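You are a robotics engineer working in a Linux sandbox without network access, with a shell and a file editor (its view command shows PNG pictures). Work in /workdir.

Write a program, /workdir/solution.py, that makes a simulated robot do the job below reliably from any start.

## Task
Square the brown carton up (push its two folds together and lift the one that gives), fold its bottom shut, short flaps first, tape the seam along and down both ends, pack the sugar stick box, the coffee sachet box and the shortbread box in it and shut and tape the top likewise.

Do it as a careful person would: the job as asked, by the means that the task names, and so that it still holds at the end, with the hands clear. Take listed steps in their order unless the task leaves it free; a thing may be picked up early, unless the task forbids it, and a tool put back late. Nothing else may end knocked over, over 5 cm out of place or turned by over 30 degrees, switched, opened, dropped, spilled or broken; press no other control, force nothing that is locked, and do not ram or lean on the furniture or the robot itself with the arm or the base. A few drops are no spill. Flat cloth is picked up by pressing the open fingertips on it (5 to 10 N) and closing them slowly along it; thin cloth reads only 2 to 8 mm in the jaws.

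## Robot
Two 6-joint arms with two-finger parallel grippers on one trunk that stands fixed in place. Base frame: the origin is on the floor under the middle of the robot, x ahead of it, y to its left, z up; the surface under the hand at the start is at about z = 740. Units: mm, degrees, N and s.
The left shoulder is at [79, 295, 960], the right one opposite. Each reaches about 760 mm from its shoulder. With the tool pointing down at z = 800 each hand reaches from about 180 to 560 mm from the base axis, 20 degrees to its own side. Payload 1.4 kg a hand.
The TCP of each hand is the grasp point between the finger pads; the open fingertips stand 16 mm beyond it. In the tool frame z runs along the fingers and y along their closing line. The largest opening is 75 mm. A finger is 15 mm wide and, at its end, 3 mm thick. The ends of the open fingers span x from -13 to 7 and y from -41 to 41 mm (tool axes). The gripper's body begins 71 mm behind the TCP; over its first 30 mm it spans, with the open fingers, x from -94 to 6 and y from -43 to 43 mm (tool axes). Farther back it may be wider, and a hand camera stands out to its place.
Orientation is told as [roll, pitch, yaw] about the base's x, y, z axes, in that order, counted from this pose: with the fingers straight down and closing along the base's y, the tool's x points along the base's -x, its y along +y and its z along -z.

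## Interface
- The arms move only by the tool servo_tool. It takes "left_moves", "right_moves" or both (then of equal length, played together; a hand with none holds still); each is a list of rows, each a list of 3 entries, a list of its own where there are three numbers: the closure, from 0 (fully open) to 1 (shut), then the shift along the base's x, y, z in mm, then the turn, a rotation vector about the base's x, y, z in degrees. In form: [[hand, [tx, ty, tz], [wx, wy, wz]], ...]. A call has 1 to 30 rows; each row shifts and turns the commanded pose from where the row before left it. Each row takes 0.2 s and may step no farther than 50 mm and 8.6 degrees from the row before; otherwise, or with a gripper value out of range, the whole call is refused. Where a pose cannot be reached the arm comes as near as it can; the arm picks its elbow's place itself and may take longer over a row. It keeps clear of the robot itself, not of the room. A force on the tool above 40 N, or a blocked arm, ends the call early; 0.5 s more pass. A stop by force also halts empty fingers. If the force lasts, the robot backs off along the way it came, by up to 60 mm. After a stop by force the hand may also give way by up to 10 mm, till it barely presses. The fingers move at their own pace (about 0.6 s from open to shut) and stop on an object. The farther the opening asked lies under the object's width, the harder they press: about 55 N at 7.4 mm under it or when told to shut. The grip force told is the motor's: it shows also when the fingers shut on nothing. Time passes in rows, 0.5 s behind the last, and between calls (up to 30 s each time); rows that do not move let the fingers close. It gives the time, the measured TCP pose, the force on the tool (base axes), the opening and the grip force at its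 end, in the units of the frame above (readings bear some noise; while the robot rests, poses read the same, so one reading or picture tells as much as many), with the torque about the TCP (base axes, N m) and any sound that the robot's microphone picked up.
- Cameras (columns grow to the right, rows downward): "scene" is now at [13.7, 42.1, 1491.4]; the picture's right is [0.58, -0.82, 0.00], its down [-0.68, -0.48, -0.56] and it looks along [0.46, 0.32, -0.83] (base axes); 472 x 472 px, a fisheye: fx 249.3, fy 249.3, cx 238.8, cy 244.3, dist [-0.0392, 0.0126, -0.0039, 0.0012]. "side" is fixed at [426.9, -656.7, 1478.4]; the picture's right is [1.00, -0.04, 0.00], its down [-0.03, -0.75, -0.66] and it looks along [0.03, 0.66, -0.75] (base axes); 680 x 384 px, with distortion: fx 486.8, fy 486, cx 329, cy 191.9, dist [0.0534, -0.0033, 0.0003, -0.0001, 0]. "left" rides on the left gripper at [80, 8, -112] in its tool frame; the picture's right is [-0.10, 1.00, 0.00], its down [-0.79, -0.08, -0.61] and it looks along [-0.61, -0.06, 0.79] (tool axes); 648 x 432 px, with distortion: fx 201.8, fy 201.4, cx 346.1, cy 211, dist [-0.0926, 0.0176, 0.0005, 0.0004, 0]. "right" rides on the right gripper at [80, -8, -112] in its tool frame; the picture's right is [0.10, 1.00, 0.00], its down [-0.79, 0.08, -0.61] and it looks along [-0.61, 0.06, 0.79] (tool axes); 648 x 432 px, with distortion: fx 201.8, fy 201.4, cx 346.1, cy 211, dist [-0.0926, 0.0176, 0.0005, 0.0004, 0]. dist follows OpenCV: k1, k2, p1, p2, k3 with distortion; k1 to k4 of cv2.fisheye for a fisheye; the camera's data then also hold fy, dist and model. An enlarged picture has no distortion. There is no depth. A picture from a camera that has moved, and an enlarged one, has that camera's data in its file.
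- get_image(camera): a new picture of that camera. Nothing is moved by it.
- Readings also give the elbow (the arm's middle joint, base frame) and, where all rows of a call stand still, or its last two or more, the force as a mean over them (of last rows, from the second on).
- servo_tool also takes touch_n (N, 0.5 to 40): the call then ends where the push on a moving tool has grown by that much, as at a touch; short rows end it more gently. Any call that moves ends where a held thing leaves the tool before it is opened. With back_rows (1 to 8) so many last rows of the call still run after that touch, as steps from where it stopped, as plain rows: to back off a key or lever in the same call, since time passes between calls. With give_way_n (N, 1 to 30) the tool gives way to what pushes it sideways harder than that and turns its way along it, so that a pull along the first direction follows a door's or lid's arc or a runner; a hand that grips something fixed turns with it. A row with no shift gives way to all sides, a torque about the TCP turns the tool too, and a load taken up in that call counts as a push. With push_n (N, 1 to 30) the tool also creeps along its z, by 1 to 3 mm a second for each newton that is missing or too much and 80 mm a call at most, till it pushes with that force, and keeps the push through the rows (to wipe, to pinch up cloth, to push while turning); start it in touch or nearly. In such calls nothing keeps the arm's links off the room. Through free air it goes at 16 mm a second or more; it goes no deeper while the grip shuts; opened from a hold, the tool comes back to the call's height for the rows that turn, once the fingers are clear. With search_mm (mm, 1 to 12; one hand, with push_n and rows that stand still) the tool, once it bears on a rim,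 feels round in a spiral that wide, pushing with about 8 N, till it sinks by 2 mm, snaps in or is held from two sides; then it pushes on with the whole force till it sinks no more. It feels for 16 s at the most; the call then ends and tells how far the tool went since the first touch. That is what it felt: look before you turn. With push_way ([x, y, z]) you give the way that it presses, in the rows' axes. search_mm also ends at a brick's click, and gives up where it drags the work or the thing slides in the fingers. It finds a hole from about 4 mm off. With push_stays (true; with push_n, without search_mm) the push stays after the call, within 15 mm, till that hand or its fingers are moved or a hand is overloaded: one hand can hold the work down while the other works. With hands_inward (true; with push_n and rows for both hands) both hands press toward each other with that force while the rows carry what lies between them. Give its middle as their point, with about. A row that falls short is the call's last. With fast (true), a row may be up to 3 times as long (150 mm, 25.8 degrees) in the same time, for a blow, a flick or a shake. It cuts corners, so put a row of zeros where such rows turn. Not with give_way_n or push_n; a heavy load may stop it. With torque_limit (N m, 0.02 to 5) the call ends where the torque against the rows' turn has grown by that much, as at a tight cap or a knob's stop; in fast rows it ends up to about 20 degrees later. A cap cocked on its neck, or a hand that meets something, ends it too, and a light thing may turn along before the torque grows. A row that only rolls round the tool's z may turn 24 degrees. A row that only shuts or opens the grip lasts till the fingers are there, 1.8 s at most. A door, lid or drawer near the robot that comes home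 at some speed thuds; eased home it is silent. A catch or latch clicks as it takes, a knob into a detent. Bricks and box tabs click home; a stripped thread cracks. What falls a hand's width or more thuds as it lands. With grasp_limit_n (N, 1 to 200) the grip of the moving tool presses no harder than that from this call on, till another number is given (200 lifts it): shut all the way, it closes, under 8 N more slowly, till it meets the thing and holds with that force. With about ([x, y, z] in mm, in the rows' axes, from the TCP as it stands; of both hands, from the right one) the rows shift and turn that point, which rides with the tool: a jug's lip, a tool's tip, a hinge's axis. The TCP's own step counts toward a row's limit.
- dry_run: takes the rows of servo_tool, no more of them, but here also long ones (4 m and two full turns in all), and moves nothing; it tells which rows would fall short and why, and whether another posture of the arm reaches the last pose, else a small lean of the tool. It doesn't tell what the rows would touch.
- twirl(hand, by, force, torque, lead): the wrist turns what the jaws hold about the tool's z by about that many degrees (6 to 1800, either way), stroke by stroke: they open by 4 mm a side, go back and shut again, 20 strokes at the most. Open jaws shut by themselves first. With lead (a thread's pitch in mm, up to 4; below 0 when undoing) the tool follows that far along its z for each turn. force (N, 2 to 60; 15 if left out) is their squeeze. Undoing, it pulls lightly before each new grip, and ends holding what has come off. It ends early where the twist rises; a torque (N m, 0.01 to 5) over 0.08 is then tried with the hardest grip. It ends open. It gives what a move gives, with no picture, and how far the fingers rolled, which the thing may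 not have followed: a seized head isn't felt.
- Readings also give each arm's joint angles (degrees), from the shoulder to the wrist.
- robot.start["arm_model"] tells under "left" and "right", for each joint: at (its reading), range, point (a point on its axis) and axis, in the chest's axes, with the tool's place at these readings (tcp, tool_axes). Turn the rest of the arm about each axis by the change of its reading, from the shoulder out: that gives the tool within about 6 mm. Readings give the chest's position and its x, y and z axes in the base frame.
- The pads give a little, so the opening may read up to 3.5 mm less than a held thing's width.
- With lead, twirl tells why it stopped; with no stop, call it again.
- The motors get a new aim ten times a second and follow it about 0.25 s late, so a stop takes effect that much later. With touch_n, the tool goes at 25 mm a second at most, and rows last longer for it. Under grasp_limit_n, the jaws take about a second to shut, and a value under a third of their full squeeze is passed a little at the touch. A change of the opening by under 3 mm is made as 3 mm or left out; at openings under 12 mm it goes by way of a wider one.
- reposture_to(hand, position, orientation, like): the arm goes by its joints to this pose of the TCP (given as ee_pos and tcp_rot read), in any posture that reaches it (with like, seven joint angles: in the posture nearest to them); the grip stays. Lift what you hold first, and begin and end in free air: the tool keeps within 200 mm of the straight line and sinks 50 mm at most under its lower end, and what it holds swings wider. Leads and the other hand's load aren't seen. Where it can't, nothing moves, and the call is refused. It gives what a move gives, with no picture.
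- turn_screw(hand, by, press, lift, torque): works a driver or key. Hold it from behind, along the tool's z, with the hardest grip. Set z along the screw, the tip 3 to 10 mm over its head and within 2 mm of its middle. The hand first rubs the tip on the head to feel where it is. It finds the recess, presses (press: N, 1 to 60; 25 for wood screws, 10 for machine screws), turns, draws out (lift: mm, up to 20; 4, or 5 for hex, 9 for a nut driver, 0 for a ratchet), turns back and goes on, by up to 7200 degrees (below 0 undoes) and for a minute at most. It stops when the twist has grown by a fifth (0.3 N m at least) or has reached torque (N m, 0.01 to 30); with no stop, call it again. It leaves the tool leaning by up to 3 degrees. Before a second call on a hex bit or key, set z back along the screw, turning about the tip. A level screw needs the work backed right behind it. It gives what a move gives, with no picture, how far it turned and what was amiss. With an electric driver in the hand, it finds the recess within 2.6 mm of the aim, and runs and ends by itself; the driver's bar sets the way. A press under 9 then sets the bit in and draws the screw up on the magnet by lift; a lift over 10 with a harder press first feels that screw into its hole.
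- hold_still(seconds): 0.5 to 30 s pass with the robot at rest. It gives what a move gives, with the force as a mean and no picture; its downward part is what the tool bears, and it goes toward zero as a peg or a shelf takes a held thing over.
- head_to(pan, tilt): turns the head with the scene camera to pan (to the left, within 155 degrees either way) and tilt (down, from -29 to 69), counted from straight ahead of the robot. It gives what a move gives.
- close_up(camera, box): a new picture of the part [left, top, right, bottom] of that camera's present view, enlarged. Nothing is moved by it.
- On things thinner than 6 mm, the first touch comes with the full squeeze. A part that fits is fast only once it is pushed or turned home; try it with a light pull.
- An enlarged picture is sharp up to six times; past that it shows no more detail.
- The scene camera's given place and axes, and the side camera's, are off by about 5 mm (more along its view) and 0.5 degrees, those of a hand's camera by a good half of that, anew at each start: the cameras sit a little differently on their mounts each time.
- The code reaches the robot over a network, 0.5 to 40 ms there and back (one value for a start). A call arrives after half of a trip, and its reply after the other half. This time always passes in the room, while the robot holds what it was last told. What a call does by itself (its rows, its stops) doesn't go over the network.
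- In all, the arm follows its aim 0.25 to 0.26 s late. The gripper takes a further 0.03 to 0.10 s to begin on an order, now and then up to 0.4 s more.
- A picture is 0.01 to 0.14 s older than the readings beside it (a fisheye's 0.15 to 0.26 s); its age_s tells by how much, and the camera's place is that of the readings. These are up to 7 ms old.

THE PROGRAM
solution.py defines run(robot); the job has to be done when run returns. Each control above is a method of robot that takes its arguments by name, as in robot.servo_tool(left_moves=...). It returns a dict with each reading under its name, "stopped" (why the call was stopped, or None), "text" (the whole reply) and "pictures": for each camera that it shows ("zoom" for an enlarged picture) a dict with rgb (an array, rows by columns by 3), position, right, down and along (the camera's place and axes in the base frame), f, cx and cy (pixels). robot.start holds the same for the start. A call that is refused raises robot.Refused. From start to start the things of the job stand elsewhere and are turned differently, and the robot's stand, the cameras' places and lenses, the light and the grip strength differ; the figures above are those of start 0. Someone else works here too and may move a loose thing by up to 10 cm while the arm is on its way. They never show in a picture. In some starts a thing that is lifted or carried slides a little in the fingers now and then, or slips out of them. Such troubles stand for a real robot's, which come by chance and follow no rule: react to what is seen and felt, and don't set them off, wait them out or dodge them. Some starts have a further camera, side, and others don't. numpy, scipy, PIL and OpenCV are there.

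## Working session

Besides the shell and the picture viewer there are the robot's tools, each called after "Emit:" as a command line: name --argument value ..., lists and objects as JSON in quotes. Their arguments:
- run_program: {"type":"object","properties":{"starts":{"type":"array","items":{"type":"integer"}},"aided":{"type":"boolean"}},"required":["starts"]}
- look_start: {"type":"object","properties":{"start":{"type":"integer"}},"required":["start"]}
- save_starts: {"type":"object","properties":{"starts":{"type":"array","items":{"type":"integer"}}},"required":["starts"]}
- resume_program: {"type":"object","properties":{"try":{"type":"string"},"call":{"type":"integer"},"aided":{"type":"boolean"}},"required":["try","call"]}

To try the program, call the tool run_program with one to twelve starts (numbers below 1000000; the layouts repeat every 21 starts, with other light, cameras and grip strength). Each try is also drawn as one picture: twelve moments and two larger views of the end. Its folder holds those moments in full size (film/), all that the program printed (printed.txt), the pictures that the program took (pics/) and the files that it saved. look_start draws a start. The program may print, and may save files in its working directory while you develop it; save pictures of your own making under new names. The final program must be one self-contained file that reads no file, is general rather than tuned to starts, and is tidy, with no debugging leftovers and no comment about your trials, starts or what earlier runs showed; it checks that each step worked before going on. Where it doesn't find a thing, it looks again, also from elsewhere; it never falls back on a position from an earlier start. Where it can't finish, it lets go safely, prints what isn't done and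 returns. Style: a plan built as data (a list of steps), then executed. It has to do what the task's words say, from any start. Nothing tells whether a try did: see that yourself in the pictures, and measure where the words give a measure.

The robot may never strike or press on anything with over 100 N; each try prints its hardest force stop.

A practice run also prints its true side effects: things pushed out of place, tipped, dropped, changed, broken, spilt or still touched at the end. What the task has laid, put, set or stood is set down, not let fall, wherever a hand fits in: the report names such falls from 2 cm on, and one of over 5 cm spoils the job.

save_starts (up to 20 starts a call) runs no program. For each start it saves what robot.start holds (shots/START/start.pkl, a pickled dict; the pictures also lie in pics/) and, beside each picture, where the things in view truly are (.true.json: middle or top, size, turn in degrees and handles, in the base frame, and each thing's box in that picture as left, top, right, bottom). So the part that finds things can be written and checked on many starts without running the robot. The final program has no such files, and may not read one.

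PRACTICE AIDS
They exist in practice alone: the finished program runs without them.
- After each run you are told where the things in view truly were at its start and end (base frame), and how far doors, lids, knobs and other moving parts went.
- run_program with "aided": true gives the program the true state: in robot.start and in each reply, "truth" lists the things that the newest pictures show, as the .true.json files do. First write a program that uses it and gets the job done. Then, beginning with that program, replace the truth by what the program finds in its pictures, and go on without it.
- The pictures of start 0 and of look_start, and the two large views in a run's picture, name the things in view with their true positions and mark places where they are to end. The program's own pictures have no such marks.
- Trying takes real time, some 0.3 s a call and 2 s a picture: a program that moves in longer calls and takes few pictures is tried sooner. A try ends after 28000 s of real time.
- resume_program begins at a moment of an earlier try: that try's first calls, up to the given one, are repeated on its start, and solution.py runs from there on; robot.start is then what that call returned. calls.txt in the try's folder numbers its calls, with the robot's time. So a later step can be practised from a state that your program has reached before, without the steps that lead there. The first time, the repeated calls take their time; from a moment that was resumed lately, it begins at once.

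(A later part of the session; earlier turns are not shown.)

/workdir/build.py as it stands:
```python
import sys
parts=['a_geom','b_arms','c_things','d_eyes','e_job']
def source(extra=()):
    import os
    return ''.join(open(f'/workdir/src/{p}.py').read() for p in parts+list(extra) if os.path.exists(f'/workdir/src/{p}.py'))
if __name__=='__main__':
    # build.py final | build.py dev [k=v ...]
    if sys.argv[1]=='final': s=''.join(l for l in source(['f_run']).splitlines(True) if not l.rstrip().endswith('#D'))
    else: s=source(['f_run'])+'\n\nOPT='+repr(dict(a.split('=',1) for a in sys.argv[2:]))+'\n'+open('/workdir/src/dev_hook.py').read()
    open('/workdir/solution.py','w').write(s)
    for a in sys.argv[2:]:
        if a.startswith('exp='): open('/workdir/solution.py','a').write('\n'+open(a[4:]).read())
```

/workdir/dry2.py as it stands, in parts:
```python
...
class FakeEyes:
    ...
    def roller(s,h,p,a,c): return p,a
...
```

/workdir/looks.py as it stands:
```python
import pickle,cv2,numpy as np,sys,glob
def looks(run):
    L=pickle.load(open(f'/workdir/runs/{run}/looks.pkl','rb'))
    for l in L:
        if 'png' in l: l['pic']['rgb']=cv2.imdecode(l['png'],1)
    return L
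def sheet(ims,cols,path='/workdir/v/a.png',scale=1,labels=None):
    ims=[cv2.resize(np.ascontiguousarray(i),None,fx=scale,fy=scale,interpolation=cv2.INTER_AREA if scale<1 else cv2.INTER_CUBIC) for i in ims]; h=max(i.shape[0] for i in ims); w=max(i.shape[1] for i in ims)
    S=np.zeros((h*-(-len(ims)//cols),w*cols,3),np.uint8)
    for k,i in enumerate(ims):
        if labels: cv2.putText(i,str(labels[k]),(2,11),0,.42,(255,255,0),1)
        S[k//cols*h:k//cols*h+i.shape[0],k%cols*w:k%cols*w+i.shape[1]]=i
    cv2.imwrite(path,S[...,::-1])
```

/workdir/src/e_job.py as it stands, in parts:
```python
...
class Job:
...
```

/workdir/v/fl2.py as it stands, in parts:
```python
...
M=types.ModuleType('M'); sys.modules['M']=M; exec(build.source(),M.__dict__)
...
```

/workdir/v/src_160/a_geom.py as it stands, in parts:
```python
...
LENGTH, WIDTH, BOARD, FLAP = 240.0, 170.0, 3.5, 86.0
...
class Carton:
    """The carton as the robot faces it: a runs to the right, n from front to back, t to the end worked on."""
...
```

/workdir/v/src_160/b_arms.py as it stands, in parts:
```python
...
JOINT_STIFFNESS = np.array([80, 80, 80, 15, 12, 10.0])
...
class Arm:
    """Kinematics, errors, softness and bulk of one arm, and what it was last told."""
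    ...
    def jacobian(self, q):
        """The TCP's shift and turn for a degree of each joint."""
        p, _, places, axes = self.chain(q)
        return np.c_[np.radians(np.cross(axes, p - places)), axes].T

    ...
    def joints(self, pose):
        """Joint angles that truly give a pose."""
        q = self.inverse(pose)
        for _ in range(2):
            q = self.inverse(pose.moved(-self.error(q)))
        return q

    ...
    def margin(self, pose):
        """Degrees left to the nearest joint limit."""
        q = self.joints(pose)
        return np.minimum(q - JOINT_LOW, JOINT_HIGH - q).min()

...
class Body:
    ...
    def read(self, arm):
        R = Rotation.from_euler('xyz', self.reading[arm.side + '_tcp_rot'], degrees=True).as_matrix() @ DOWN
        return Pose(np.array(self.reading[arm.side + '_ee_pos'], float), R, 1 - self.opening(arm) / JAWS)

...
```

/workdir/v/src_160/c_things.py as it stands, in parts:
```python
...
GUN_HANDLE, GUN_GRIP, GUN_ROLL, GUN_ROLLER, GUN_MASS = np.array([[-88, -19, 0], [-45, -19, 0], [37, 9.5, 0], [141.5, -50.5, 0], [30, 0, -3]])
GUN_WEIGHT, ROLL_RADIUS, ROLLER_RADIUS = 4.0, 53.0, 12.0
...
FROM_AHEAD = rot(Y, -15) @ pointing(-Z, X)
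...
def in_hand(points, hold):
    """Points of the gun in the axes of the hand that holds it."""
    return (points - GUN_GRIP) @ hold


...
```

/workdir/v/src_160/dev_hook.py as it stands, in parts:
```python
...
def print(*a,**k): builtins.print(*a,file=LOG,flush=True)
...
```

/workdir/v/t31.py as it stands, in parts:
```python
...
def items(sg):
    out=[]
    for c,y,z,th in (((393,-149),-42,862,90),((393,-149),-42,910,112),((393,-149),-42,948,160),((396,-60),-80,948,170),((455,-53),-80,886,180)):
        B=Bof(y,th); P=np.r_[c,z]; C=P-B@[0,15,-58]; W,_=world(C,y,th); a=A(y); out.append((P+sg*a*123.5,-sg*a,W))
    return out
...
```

```bash
cd /workdir && cat > v/m4.py <<'E'
exec(open('/workdir/v/fl2.py').read().split('out=[]')[0])
globals().update({k:v for k,v in M.__dict__.items() if not k.startswith('__')})
job=Job.__new__(Job); job.right=r=Arm('right'); job.left=Arm('left'); job.strokes=0; job.offset=job.trim=0*Z
job.gun_in_hand=in_hand(GUN_ROLLER,FROM_AHEAD),FROM_AHEAD; r.weight=4; r.mass_centre=in_hand(GUN_MASS,FROM_AHEAD)
end=LENGTH/2+BOARD+ROLLER_RADIUS
def show(c):
    job.carton=c; a=c.a; print((c.x,c.y,c.yaw),'top' if c.floored else 'bottom')
    for st in ((end+14,-50,-22),(end,-44,-22,-5.5*a),(end,22,-22,-4*a),(114,12,18,-6*Z),(-117,12,48,-6*Z),(-end-14,20,52),(-end,-12,54,5.2*a),(-end,-52,54,5.2*a),(-end-30,-50,35),(-end-30,35,35)):
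        p=job.roller(*st); q=r.joints(p); tq=np.r_[np.degrees(p.wrench[:3])/1000,p.wrench[3:]]@r.jacobian(q); qc=q+np.degrees(tq/JOINT_STIFFNESS)
        G=p.R@FROM_AHEAD.T; lean=np.degrees(np.arcsin(G[:,0]@a))
        print('  ',np.round(st[:3]).astype(int).tolist(),'lean',round(lean),'q',q.round().astype(int).tolist(),'m',round(r.margin(p)),'cmd',qc.round().astype(int).tolist())
if __name__=='__main__':
  for x in ((366,-176,-54),(440,-88,-35),(396,-51,-36)): show(Carton(*x,floored=x[0]==396))
E
python3 v/m4.py; sed -n 1,60p dry2.py
```

```text
(366, -176, -54) bottom
   [150, -50, -22] lean -22 q [-28, 16, 99, 10, 25, -10] m 23 cmd [-28, 15, 98, 8, 23, -9]
   [136, -44, -22] lean -22 q [-27, 13, 102, 9, 26, -8] m 24 cmd [-25, 12, 102, 13, 19, -2]
   [136, 22, -22] lean -22 q [-27, 12, 88, 24, 26, -8] m 24 cmd [-26, 11, 88, 26, 20, -3]
   [114, 12, 18] lean 18 q [-3, -27, 122, 12, 57, -28] m 53 cmd [-3, -27, 123, 13, 57, -28]
   [-117, 12, 48] lean 48 q [89, -14, 127, -1, 153, -29] m 25 cmd [89, -14, 127, -2, 152, -26]
   [-150, 20, 52] lean 52 q [94, -5, 120, 1, 158, -29] m 20 cmd [94, -6, 119, 0, 160, -31]
   [-136, -12, 54] lean 54 q [94, -4, 129, -10, 158, -32] m 20 cmd [93, -5, 129, -7, 164, -39]
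   [-136, -52, 54] lean 54 q [94, 0, 135, -21, 158, -32] m 20 cmd [93, 0, 135, -17, 164, -39]
   [-166, -50, 35] lean 35 q [88, -12, 132, -5, 149, -15] m 29 cmd [88, -13, 131, -6, 150, -17]
   [-166, 35, 35] lean 35 q [88, -14, 114, 15, 149, -15] m 29 cmd [88, -15, 113, 14, 150, -17]
(440, -88, -35) bottom
   [150, -50, -22] lean -22 q [-7, 49, 48, 26, 26, -8] m 17 cmd [-7, 48, 47, 24, 24, -7]
   [136, -44, -22] lean -22 q [-6, 45, 55, 23, 27, -7] m 24 cmd [-5, 44, 54, 26, 20, 0]
   [136, 22, -22] lean -16 q [-5, 42, 42, 37, 29, -11] m 11 cmd [-4, 41, 41, 39, 24, -5]
   [114, 12, 18] lean 18 q [9, 1, 100, 7, 50, -31] m 48 cmd [9, 2, 101, 9, 51, -31]
   [-117, 12, 48] lean 48 q [80, -18, 133, -13, 125, -42] m 42 cmd [80, -17, 133, -12, 125, -39]
   [-150, 20, 52] lean 52 q [88, -12, 130, -14, 135, -44] m 43 cmd [88, -13, 129, -16, 136, -46]
   [-136, -12, 54] lean 54 q [87, -10, 138, -25, 134, -46] m 37 cmd [86, -11, 137, -25, 139, -53]
   [-136, -52, 54] lean 54 q [87, -5, 144, -36, 134, -46] m 31 cmd [86, -6, 143, -36, 139, -53]
   [-166, -50, 35] lean 35 q [79, -16, 137, -17, 122, -28] m 38 cmd [79, -16, 135, -19, 123, -30]
   [-166, 35, 35] lean 35 q [79, -18, 119, 4, 122, -28] m 56 cmd [79, -19, 118, 1, 123, -30]
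(396, -51, -36) top
   [150, -50, -22] lean -22 q [-4, 38, 88, -7, 30, -3] m 28 cmd [-4, 37, 87, -9, 28, -2]
   [136, -44, -22] lean -22 q [-3, 35, 92, -9, 31, -2] m 29 cmd [-1, 34, 92, -6, 24, 5]
   [136, 22, -22] lean -22 q [-3, 31, 83, 4, 31, -2] m 29 cmd [-2, 30, 83, 6, 26, 3]
   [114, 12, 18] lean 18 q [17, -5, 126, -15, 59, -27] m 49 cmd [17, -4, 127, -13, 59, -27]
   [-117, 12, 48] lean 48 q [89, 0, 139, -34, 136, -39] m 36 cmd [89, 0, 139, -34, 135, -36]
   [-150, 20, 52] lean 52 q [96, 6, 133, -33, 143, -41] m 35 cmd [96, 5, 132, -35, 144, -43]
   [-136, -12, 54] lean 54 q [95, 12, 138, -45, 143, -43] m 35 cmd [94, 11, 138, -44, 148, -50]
   [-136, -52, 54] lean 54 q [95, 20, 140, -56, 143, -43] m 32 cmd [94, 19, 141, -55, 148, -50]
   [-166, -50, 35] lean 35 q [89, 4, 141, -38, 132, -25] m 34 cmd [89, 3, 140, -40, 133, -26]
   [-166, 35, 35] lean 35 q [89, -7, 129, -16, 132, -25] m 46 cmd [89, -8, 128, -18, 133, -26]
"""offline run of the plan with a fake robot and perfect eyes"""
import sys,json,glob,types,warnings; sys.path.insert(0,'/workdir'); warnings.simplefilter('ignore')
import build,numpy as np
from scipy.spatial import cKDTree
import geo
M=types.ModuleType('sol'); sys.modules['sol']=M; exec(compile(build.source(),'sol','exec'),M.__dict__); globals().update({k:v for k,v in M.__dict__.items() if not k.startswith('__')})
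np.set_printoptions(precision=1,suppress=True,linewidth=200)
EDGE=dict(enumerate([(250,735),(260,520),(200,600),(245,530),(295,440),(330,530),(240,600),(210,620),(340,470),(205,500),(265,550),(225,520),(300,520),(205,600),(340,540),(270,500),(270,500),(200,520),(230,600),(215,600),(270,460)]))
SHEET=dict(enumerate([(752,-93,7),(731,-120,8),(725,-31,2),(801,-100,0),(773,-264,0),(854,-290,-2),(750,2,12),(702,-40,-10),(763,-284,8),(771,-163,2),(695,-166,6),(736,-113,-8),(795,-100,0),(681,-148,1),(851,-219,12),(771,-132,3),(665,-91,4),(561,-203,-6),(749,-178,2),(707,-278,0),(768,-215,10)]))
GUNS={4: (555, -651, 9), 7: (581, -503, -1), 8: (499, -632, 16), 6: (523, -457, 17), 9: (558, -596, 20), 1: (602, -469, 18), 3: (549, -466, 10), 5: (632, -603, 9), 12: (549, -466, 10), 11: (540, -490, 9), 10: (459, -502, -10), 14: (624, -615, 37), 13: (449, -516, 10), 15: (613, -579, -1), 16: (453, -605, 5), 17: (528, -543, 3), 18: (619, -524, 4), 19: (474, -510, 14), 20: (537, -660, -12), 0: (614, -422, 4), 2: (427, -492, 31)}
def truth(s):
    T={}
    for f in glob.glob(f'/workdir/shots/{s}/pics/*.true.json'):
        for t in json.load(open(f))['things']: T[t['name']]=t
    return T
def flat_truth(T):
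    if 'brown carton left wall' in T and 'brown carton right wall' in T:
        l,r=[np.array(T['brown carton '+k+' wall']['centre']) for k in ('left','right')]; c=(l+r)/2
        return Carton(c[0],c[1],heading(r-l),90.,2.)
    for side,u in (('front',-85),('left',-120),('right',120),('back',85)):
        for end,t in (('bottom',-92),('top',92)):
            k=f'brown carton {side} {end} flap'
            if k in T:
                yaw=wrapped(heading(T[k]['axis'])+90,180)-90; c=np.array(T[k]['centre'])-u*toward(yaw)-t*toward(yaw+90); return Carton(c[0],c[1],yaw,90.,2.)
class FakeEyes:
    S=1
    def __init__(s,body): s.T=truth(s.S)
    def room(s): return types.SimpleNamespace(front=EDGE[s.S][0],left=EDGE[s.S][1],fixtures=[easel(*SHEET[s.S],170)])
    def carton(s,g,any):
        if g: return g
        return flat_truth(s.T)
    def goods(s,g,c,any): return {k:g[k] or on_table(*s.T[k]['centre'][:2],s.T[k]['yaw'],GOODS[k]) for k in g}
    def gun(s,g,any): return g or on_table(*GUNS[s.S],GUN_SIZE)
    def bare_top(s,c): return 0
    def bare_end(s,c,a): return 0
    def shows_inside(s,c,n): return n not in JOB[0].goods
    def roller(s,h,p,a,c): return p,a
    def __getattr__(s,n): return lambda *a,**k: True
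RealEyes=M.Eyes; M.Eyes=FakeEyes
def gap(L,R):
    A=geo.hand('left',L.p,L.R,75*(1-L.grip)); B=geo.hand('right',R.p,R.R,75*(1-R.grip)); fat=lambda k:16 if k in('wrist','fore') else 0
    if np.linalg.norm(L.p-R.p)>520: return (99,)
    return min((round(cKDTree(P).query(Q)[0].min()-fat(k)-fat(m)),k,m) for k,P in A.items() for m,Q in B.items())
class Fake:
    class Refused(Exception): pass
    def __init__(s):
        s.t=0; s.start={'text':'','stopped':None,'pictures':{}}
        for h,p in (('left',[330,220,1000]),('right',[270,-60,960])): s.start.update({h+'_joint angles':[0]*7,h+'_ee_pos':p,h+'_tcp_rot':[0,0,0],h+'_grip_width':75})
    def servo_tool(s,**k):
        s.t+=.5+.2*max(len(k.get(h+'_moves',[])) for h in ('left','right')); return dict(s.start,text='heard: rip, snap')
    def hold_still(s,seconds): s.t+=seconds; return s.start
    def reposture_to(s,**k): return s.start
import os
LOG=[]; CHECK=True; FING='FING' in os.environ
_move=Body.move
def line():
    f=sys._getframe(2); out=[]
    while f:
        if f.f_code.co_filename=='sol' and f.f_code.co_name not in('go','move','travel'): out.append(f'{f.f_code.co_name}:{f.f_lineno}')
        f=f.f_back
```

```bash
cd /workdir && ls && wc -l src/*.py && diff -rq src v/src_160; cat build.py
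```

```text
__pycache__
bot.py
build.py
dev.py
dry.py
dry2.py
dry3.py
ed.py
fitk.py
geo.py
gun.py
kin.py
lab.py
last.sh
lib0.py
log.txt
looks.py
mont.py
overview.py
pics
pm.py
pr.sh
raw.pkl
runs
s2.py
shots
sm.sh
solution.py
src
srch.py
srch1.py
srch2.py
st.py
start0
stn.py
tk.sh
tp2.py
track.txt
v
vis.py
   280 src/a_geom.py
   313 src/b_arms.py
    78 src/c_things.py
   428 src/d_eyes.py
   187 src/dev_hook.py
  1074 src/e_job.py
    19 src/f_run.py
  2379 total
import sys
parts=['a_geom','b_arms','c_things','d_eyes','e_job']
def source(extra=()):
    import os
    return ''.join(open(f'/workdir/src/{p}.py').read() for p in parts+list(extra) if os.path.exists(f'/workdir/src/{p}.py'))
if __name__=='__main__':
    # build.py final | build.py dev [k=v ...]
    if sys.argv[1]=='final': s=''.join(l for l in source(['f_run']).splitlines(True) if not l.rstrip().endswith('#D'))
    else: s=source(['f_run'])+'\n\nOPT='+repr(dict(a.split('=',1) for a in sys.argv[2:]))+'\n'+open('/workdir/src/dev_hook.py').read()
    open('/workdir/solution.py','w').write(s)
    for a in sys.argv[2:]:
        if a.startswith('exp='): open('/workdir/solution.py','a').write('\n'+open(a[4:]).read())
```

```bash
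cd /workdir && cat src/e_job.py | head -420
```

```text
# ---------------------------------------------------------------- the job

def close_to(pose, other, distance=10.0, angle=5.0):
    return np.linalg.norm(pose.p - other.p) < distance and np.linalg.norm(turn_between(pose.R, other.R)) < angle


def wedge(carton, pitch, lean):
    """Fingers coming down from over the carton's left end, closing across it."""
    return rot(carton.a, pitch) @ rot(carton.n, -lean) @ pointing(-Z, -carton.a)


def on_left_flap(carton, angle, force=0.0, gap=0.0):
    radius, pitch, lean, swing = lookup(angle, [(30, 69, 16, 38, 16), (60, 65, 14, 38, 12), (90, 62, 8, 35, 5), (120, 64, 2, 30, 0), (150, 70, 0, 26, 0)])
    return pressing(carton.flap('left'), angle, radius, 0 * Z, rot(Z, swing) @ wedge(carton, pitch, lean), force, gap, 0.75)


def on_right_flap(carton, angle, force=0.0, gap=0.0):
    direction, tilt, roll = lookup(angle, [(10, 78, 26, -62), (98, 100, 18, -75)])
    return pressing(carton.flap('right'), angle, 62, 46 * carton.n, tilted(carton.yaw + direction, tilt, roll), force, gap)


def on_front_flap(carton, angle, force=0.0, gap=0.0):
    return pressing(carton.flap('front'), angle, np.interp(angle, (30, 90), (66, 58)), 60 * carton.a, tilted(carton.yaw + 115, 42), force, gap)


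def on_back_flap(carton, angle, force=0.0, gap=0.0):
    """Parted jaws, the farther finger on the back flap and the nearer one over the front flap."""
    flap, spot = carton.flap('back'), np.array([0, 26, 14.0])
    point = flap.hinge - 75 * carton.a + 61 * flap.along(angle) + (4 + gap) * flap.outward(angle)
    return placed(point, wedge(carton, -8, 44), spot, PARTED).pushing(-flap.outward(angle) * force * 72 / 61, spot)


def over_both_flaps(carton, pitch=0.0):
    return placed(carton.on_top(-75, 0, 6), wedge(carton, pitch, 42), grip=PARTED)


def by_long_flap(carton, side, angle=0.0):
    return pinching(carton.flap(side), angle, -103 * carton.a, 68 * carton.a, 65)


def by_handle(carton, angle=0.0, side='back'):
    """The grasp on a long flap by which the open carton is held and carried."""
    return pinching(carton.flap(side), angle, -30 * carton.a, 50 * carton.a, 68)


def by_right_flap(carton, angle=0.0):
    return pinching(carton.flap('right'), angle, 0 * Z, 35 * carton.n)


def box_grasp(box, way, lean):
    """Jaws across a box, the fingers leaning along it, one way or the other."""
    along = way * box.axes[:, 0]
    R = rot(np.cross(Z, along), -lean) @ pointing(-Z, -along)
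    return Pose(box.centre + (box.size[2] / 2 - 8) * Z - 8 * along, R, OPEN)


def dragging(arm, point, force=0 * Z):
    """One fingertip of the parted jaws on top of a thing, the arm stretched as need be."""
    R, spot = tilted(heading(point - arm.base), 25, -55 * arm.sign), TIP + [0, 17 * arm.sign, 0]
    pose = arm.eased(placed(point, R, spot, 0.6), spot, 10)
    return arm.firmly(pose, force, spot, 72) if force.any() else pose


def towing(box, way, direction):
    """Where a fingertip tows a box by one end, and where its middle gets. It swings round gently, as a pull across the box would tip it."""
    axis, arm = heading(way * box.axes[:, 0]), box.size[0] / 2 - 38
    swing = np.clip(wrapped(direction - axis), -45, 45)
    point = box.centre + box.axes @ [way * arm, -way * swing / 5, box.size[2] / 2]
    for _ in range(11):
        yield point, point - arm * toward(axis)
        swing = np.clip(wrapped(direction - axis), -45, 45)
        point, axis = point + 20 * toward(axis + swing), axis + swing / 4


# where the carton is worked on and the gun is laid (x, y, yaw): with room enough, and with the instruction sheet close by
PLACES = {'squaring': [(432, -218, -78), (385, -225, -87)], 'folding': [(440, -80, -42), (408, -140, -50)],
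          'taping': [(440, -80, -35), (378, -162, -52)], 'lying': [(466, -77, -50), (432, -100, -64)],
          'packing': [(426, -62, -42), (405, -105, -47)], 'gun': [(455, -422, 55), (385, -490, 45)]}
# how far the roller lies across the seam from where the joints tell, by the gun's lean
WRIST_GIVE = [(-22, -8), (12, 0), (35, 3), (54, 9)]
FACING = -8
# joint angles, like those of the job, at which each hand's camera is shown the things on the table
POSTURES = {
    'left': [(45, 55, 52, 62, 90, 40), (20, 40, 80, 40, 85, -15), (15, 30, 100, 25, 50, 5), (35, 25, 105, 15, 70, 70),
             (60, 15, 130, -30, 110, 90), (55, 20, 105, 35, 110, 40), (40, 20, 115, 10, 105, 10), (45, 25, 105, 15, 105, -45),
             (40, 5, 145, -25, 110, -5), (65, -5, 160, -25, 130, -65), (35, -10, 135, 15, 105, 15), (30, 0, 145, -15, 90, 25)],
    'right': [(-35, 40, 85, 60, 70, 80), (5, 20, 110, 25, 95, -30), (20, 25, 100, 40, 100, 0), (30, 30, 100, 0, 75, -20),
              (85, 5, 145, -40, 150, 65), (30, 40, 75, 55, 60, -100), (25, 30, 100, 45, 40, -95), (20, 35, 90, 40, 50, -55),
              (0, 40, 70, 65, 100, -65), (-20, 35, 80, 60, 60, -55), (-25, 45, 80, 30, 40, -45), (-35, 40, 85, 30, 45, -105)]}
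BRACE = 0.85
PACKING_LEAN = 22
LEANS = (PACKING_LEAN, 30, 42, 6)
# where each box goes: across the carton, how far the hand leans off the wall, and on which other box
PACKING = {'sugar stick box': (37, 8, None), 'coffee sachet box': (-33, -7, None), 'shortbread box': (-30, -4, 'coffee sachet box')}


class Job:
    def __init__(self, robot):
        self.body = Body(robot)
        self.left, self.right = self.body.arms
        self.go, self.move = self.body.go, self.body.move
        self.eyes = Eyes(self.body)
        self.room = self.carton = self.gun = self.gun_home = self.gun_hold = self.gun_in_hand = self.box_in_hand = None
        self.goods, self.packed, self.strokes = {}, {}, 0
        self.offset = self.trim = 0 * Z

    # ------------------------------------------------------------ looking and getting there

    def obstacles(self):
        things = [self.gun, *self.goods.values(), *(self.room.fixtures if self.room else [])]
        return [box for box in things if box is not None] + (self.carton.panels() if self.carton else [])

    def others(self, thing):
        return [box for box in self.obstacles() if box is not thing]

    def travel(self, arm, *goals):
        self.body.travel(arm, goals, self.obstacles())

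    def park(self, *arms):
        for arm in arms or self.body.arms:
            goal = Pose(np.array([260, -520.0 * arm.sign, 980]), tilted(-25 * arm.sign, 25), OPEN)
            if not close_to(arm.pose, goal):
                self.travel(arm, goal)

    def gripping(self, arm):
        return arm.aim.grip == SHUT and self.body.opening(arm) > 1.2

    def idle(self, arm):
        return not arm.pose.wrench.any() and not self.gripping(arm)

    def search(self, what, see, known):
        """What a look finds. Failing that, look all over the table and from elsewhere, idle hands out of the way."""
        thing = see(not known)
        for pan in (FACING, FACING + 25, FACING - 25):
            if thing is not None:
                return thing
            for arm in filter(self.idle, self.body.arms):
                self.park(arm)
            self.eyes.face(pan)
            thing = see(True)
            if pan != FACING:
                self.eyes.face(FACING)
        if thing is None:
            raise Trouble(f'the {what} is not to be seen')
        return thing

    def see_carton(self):
        self.carton = self.search('carton', partial(self.eyes.carton, self.carton), self.carton)
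        return self.carton

    def see_gun(self):
        """A gun that may have fallen is looked at again and again, each time more closely."""
        others, fallen = [*self.carton.panels(), *self.goods.values()], self.gun is None
        for _ in range(3 if fallen else 1):
            self.gun = self.search('tape gun', partial(self.eyes.gun, self.gun, others, fallen), self.gun)
        return self.gun

    def see_goods(self):
        guesses = {name: self.goods.get(name) for name in GOODS if name not in self.packed}
        self.goods = self.search(' or '.join(guesses), partial(self.eyes.goods, guesses, self.carton), all(guesses.values()))
        return self.goods

    def see_things(self):
        return np.array([thing.centre for thing in (self.see_carton(), *self.see_goods().values(), self.see_gun())])

    def approach(self, see, poses):
        """Bring hands to their poses by a thing, and follow it if it has been moved meanwhile."""
        for _ in range(5):
            thing = see()
            behind = {arm: pose for arm, pose in poses(thing).items() if not close_to(arm.pose, pose, 15, 7)}
            if not behind:
                return thing
            for arm, pose in behind.items():
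                self.travel(arm, pose)
        raise Trouble('the thing does not stay in its place')

    def rise(self, arm):
        """Lift a hand that is in or by the carton straight up over its flaps."""
        if self.carton and np.linalg.norm((arm.pose.p - self.carton.centre)[:2]) < 170:
            self.go(arm, arm.eased(arm.pose.shifted(max(0, self.carton.centre[2] + 175 - arm.pose.p[2]) * Z)))

    def let_go(self):
        """Put down what the hands hold, and take them clear."""
        for arm in self.body.arms[::-1]:
            pose, push = self.body.measured(arm).gripping(arm.aim.grip), arm.pose.wrench[:3]
            if self.body.opening(arm) < 12:
                arm.unload()
            with suppress(Trouble):
                if len(arm.load):
                    self.go(arm, arm.bearing(pose), arm.bearing(arm.eased(pose.shifted(70 * Z))))
                elif self.gripping(arm):
                    self.go(arm, pose, *[pose.gripping(HALF)] * 2, arm.eased(pose.gripping(HALF).backed(70)))
                else:
                    self.go(arm, pose, arm.eased(pose.shifted(-70 * unit(push)) if push.any() else pose.backed(70)))
                self.rise(arm)
            if len(arm.load):
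                with suppress(Trouble):
                    self.rest_gun() if arm is self.right else self.put_box(*self.box_in_hand)
        for arm in self.body.arms:
            with suppress(Trouble):
                self.park(arm)

    def together(self, stages, **options):
        """Lead both hands through stages, each of which has a pose for either."""
        self.move({arm: [stage[arm] for stage in stages] for arm in self.body.arms}, **options)

    def settle(self, arm, pose):
        """Correct the aim until the hand has really got to a pose; gives the correction."""
        shift = np.zeros(3)
        for _ in range(3):
            self.go(arm, pose.shifted(shift), step=12)
            error = pose.p - self.body.measured(arm).p
            if np.linalg.norm(error) < 4:
                break
            if np.linalg.norm(error) > 30:
                raise Trouble(f'the {arm.side} hand is held back')
            shift = shift + error
        return shift

    # ------------------------------------------------------------ holding flaps

    def shut_on_flap(self, arm, *path):
        try:
            self.go(arm, *path, grasp_limit_n=200)
        except Slipped:
            self.go(arm, path[-1], step=10)
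        if not 1.2 < self.body.opening(arm) < 6:
            raise Trouble(f'the {arm.side} hand has not got the flap (jaws at {self.body.opening(arm)} mm)')

    def take_flap(self, arm, pose):
        self.go(arm, pose.backed(45).gripping(OPEN), pose.gripping(OPEN))
        self.shut_on_flap(arm, pose.gripping(HALF), pose)

    def leave_flap(self, arm, back=80):
        pose = arm.pose.relaxed().gripping(0.55)
        self.go(arm, arm.pose.relaxed(), pose, pose, pose.backed(back))

    def bend(self, arm, grasp, start, end):
        self.go(arm, *[grasp(angle) for angle in np.linspace(start, end, 6)[1:]], turn=4.5)
        hand = self.body.measured(arm)  #D
        print('   bend', start, end, self.body.opening(arm), (hand.p - arm.pose.p).round(), np.linalg.norm(turn_between(hand.R, arm.pose.R)).round())  #D
        if not 1.2 < self.body.opening(arm) < 7.5:
            raise Trouble('the flap does not bend')

    def crease(self, side, start):
        """Bend the long flap in the left hand so far in, and for so long, that it stays half shut."""
        grasp = partial(by_long_flap, self.carton, side)
        self.bend(self.left, grasp, start, 66)
        self.carton.flaps[side] = 37.0
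        self.body.wait(10)
        self.bend(self.left, grasp, 66, 38)
        self.leave_flap(self.left, 75)

    def push_flap(self, arm, touch, start, end, brace=BRACE):
        """Push a flap over as hard as it takes, while the other hand holds the carton against a share of the push."""
        base = self.body.arms[arm is self.left]
        holding, shift, extra = base.pose, 0 * Z, 0.0
        trace = []  #D
        rest = self.body.measured(base).p
        self.go(arm, touch(start, 0, 4), step=8)
        for angle in np.linspace(start, end, round((end - start) / 12) + 1):
            for _ in range(3):
                pose = touch(angle, np.interp(angle - start, (0, 12 + start / 2, 45, 120), (3.5, 8.5, 8.5, 5)) + extra)
                against = holding.pushing(-brace * pose.wrench[:3] * [1, 1, 0], holding.R.T @ (pose.p + pose.R @ TIP - holding.p))
                self.move({arm: [pose.shifted(shift)], base: [against]}, step=10)
                lag = pose.p - self.body.measured(arm).p + self.body.measured(base).p - rest
                push = unit(pose.wrench[:3])
                behind = lag @ push
                if np.linalg.norm(lag - min(behind, 0) * push) > 35:
                    raise Trouble('the flap is stuck')
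                extra = np.clip(extra + behind / 6, -2, 5) if angle > start else 0.0
                shift = 0.8 * shift + 0.5 * (lag - behind * push)
                trace.append(round(behind))  #D
                if behind < 8:
                    break
        print('   push', start, end, trace)  #D
        self.go(base, holding)
        return shift

    # ------------------------------------------------------------ steps

    def survey(self):
        self.park()
        self.eyes.face(FACING)
        self.eyes.learn_wood()
        self.eyes.calibrate()
        self.room = self.eyes.room()
        self.see_things()
        self.gun_home = self.gun

    def calibrate_hand(self, side):
        """Learn where a hand truly is from what its camera shows in many postures."""
        body, arm = self.body, getattr(self, side)
        views, hands, before = [], [], self.see_things()
        for posture in np.array(POSTURES[side], float):
            if arm.gaps([posture], OPEN, self.obstacles()).min() > 25:
                self.travel(arm, arm.pose_at(posture, OPEN))
                body.wait(.5)
                views.append(self.eyes.hand_view(arm))
                hands.append(body.read(arm))
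        self.park(arm)
        if np.linalg.norm(self.see_things() - before, axis=1).max() > 8:
            raise Trouble('a thing has been moved meanwhile')
        fit = self.eyes.calibrate_hand(arm, views, hands, self.carton, self.goods, self.gun)
        print('   hand', side, len(views), round(fit, 2), arm.offsets, np.linalg.norm([arm.error(q)[:3] for q in arm.postures], axis=1).round())  #D
        body.resync(arm, OPEN)
        if fit < .6:
            raise Trouble(f'the {side} hand sees the things elsewhere than the head does')

    def best_grasp(self, box, leans, others):
        """The way and lean at which the left hand takes a box best, or None."""
        left, rated = self.left, []
        for way, lean in ((way, lean) for lean in leans for way in (1, -1)):
            pose = box_grasp(box, way, lean)
            reach = min(left.margin(pose.shifted(height * Z)) for height in (0, 70))
            if reach > 6:
                room = left.gaps([left.joints(pose)], OPEN, others).min()
                rated.append((min(reach, 20) + 3 * min(room, 6) - abs(lean - PACKING_LEAN) / 10, room, way, lean))
        return max(rated)[2:] if rated and max(rated)[1] > -6 else None

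    def spot(self, purpose):
        roomy, cramped = np.array(PLACES[purpose], float)
        room = min([sheet.distance(np.array([440, -200, TABLE])) for sheet in self.room.fixtures], default=np.inf)
        return roomy + (cramped - roomy) * np.interp(room, (125, 235), (1, 0))

    def place(self, purpose):
        return Carton(*self.spot(purpose), tip=90 * (purpose == 'lying'))

    def squaring_place(self):
        """The nearest place of the flat carton at which both hands have room to square it up."""
        carton, spot, slack = self.carton, self.spot('squaring'), np.array([17, 22, 2])
        x, y, yaw = np.clip([carton.x, carton.y, carton.yaw], spot - slack, spot + slack)
        return replace(carton, x=max(x, self.room.front + 100), y=y, yaw=yaw)

    def work_space(self):
        """Boxes that cover the table where the carton is going to be handled, and where goods are to be towed."""
        carton, boxes = self.carton, []
        for box in self.goods.values():
            if self.best_grasp(box, LEANS, []) is None:
                way = heading(self.left.base - box.centre)
                boxes.append(on_table(*(box.centre + 100 * toward(way))[:2], way, (200, 130, 100)))
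        if carton.corner < 60:
            place = self.squaring_place()
            stages = [carton.between(place, k) for k in (0, .5, 1)]
            boxes += [on_table(stage.x, stage.y, stage.yaw, (LENGTH + WIDTH + 20, 290, 100)) for stage in stages]
            boxes.append(on_table(*place.at(-LENGTH)[:2], place.yaw, (90, 110, 100)))
            carton = place.standing_at(place.at(-WIDTH / 2 - 14))
        if carton.tip or not carton.floored:
            boxes.append(on_table(*self.spot('packing'), (LENGTH + 90, 280, 100)))
        stages = [carton.between(self.place('folding'), k) for k in (0, .5, 1)]
        return boxes + [on_table(stage.x, stage.y, stage.yaw, (LENGTH + 50, 280, 100)) for stage in stages]

    def well_placed(self, box, others):
        return (min(space.distance(box.points(4)).min() for space in self.work_space()) > 0
                and self.best_grasp(box, [PACKING_LEAN], others) is not None)

    def free_places(self, name):
        """Places for a box where it is out of the way and easy to take, the nearest first."""
        box, others, places = self.goods[name], self.others(self.goods[name]), []
        for x in np.arange(self.room.front + 50, 600, 25):
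            for y in np.arange(100, self.room.left - 50, 25):
                for yaw in (0, -45, -90, 45):
                    place = on_table(x, y, yaw, box.size)
                    roomy = on_table(x, y, yaw, box.size + [30, 75, 0]).points(5)
                    corners = place.points()
                    if (corners[:, 0].min() > self.room.front + 20 and corners[:, 1].max() < self.room.left - 20
                            and all(other.distance(roomy).min() > 0 for other in others)):
                        places.append(place)
        places.sort(key=lambda place: np.linalg.norm(place.centre - box.centre))
        return (place for place in places if self.well_placed(replace(place, size=place.size + [30, 30, 0]), others))

    def take_box(self, name, leans):
        """Lift a box with the left hand, aiming aside if a finger lands on it; gives the lean of the grasp."""
        left = self.left

        def choice(goods):
            way_and_lean = self.best_grasp(goods[name], leans, self.others(goods[name]))
            if way_and_lean is None:
                raise Trouble(f'the {name} cannot be taken where it is')
            return way_and_lean

        def above(height, goods):
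            return {left: box_grasp(goods[name], *choice(goods)).shifted(height * Z)}

        self.approach(self.see_goods, partial(above, 75))
        for aside in (0, 10, -10, 20, -20):
            self.go(left, above(45, self.goods)[left], step=10)
            goods = self.approach(self.see_goods, partial(above, 45))
            box, (way, lean) = goods[name], choice(goods)
            pose = box_grasp(box, way, lean).shifted(aside * box.axes[:, 1])
            self.go(left, pose.shifted(45 * Z), pose, step=14)
            if self.body.measured(left).p[2] < pose.p[2] + 12:
                break
        self.go(left, pose.gripping(SHUT), grasp_limit_n=18)
        if abs(self.body.opening(left) + 2 - box.size[1:]).min() > 6:
            self.go(left, pose, pose, pose.shifted(70 * Z))
            raise Trouble(f'the left hand has not got the {name}')
        balls = box.centre + np.outer((-40, 0, 40), box.axes[:, 0])
        left.load = np.c_[(balls - pose.p) @ pose.R, [28] * 3]
        left.weight, left.mass_centre = GOODS_WEIGHT, left.load[1, :3]
        self.box_in_hand = name, self.goods.pop(name), lean
        self.go(left, left.bearing(pose.gripping(SHUT).shifted(70 * Z)), step=15)
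        return lean

    def set_box_down(self, pose, nudge=0 * Z):
        left = self.left
        pose = pose.gripping(SHUT)
        above = left.eased(pose.shifted(45 * Z), spare=16)
        shift = self.settle(left, left.bearing(above))
        self.go(left, *[left.bearing(left.eased(pose.shifted(shift + 10 * Z + way))) for way in (0, nudge)],
                left.eased(pose.shifted(shift * [1, 1, 0] + nudge - 3 * Z)), step=8)
        left.unload()
        pose = left.pose.gripping(1 - (self.body.opening(left) + 13) / JAWS)
        self.go(left, pose, pose, pose, above.gripping(pose.grip), step=12)

    def put_box(self, name, place, lean):
        """Set the box in the left hand down on the table."""
        left, poses = self.left, [box_grasp(place, way, lean) for way in (1, -1)]
```

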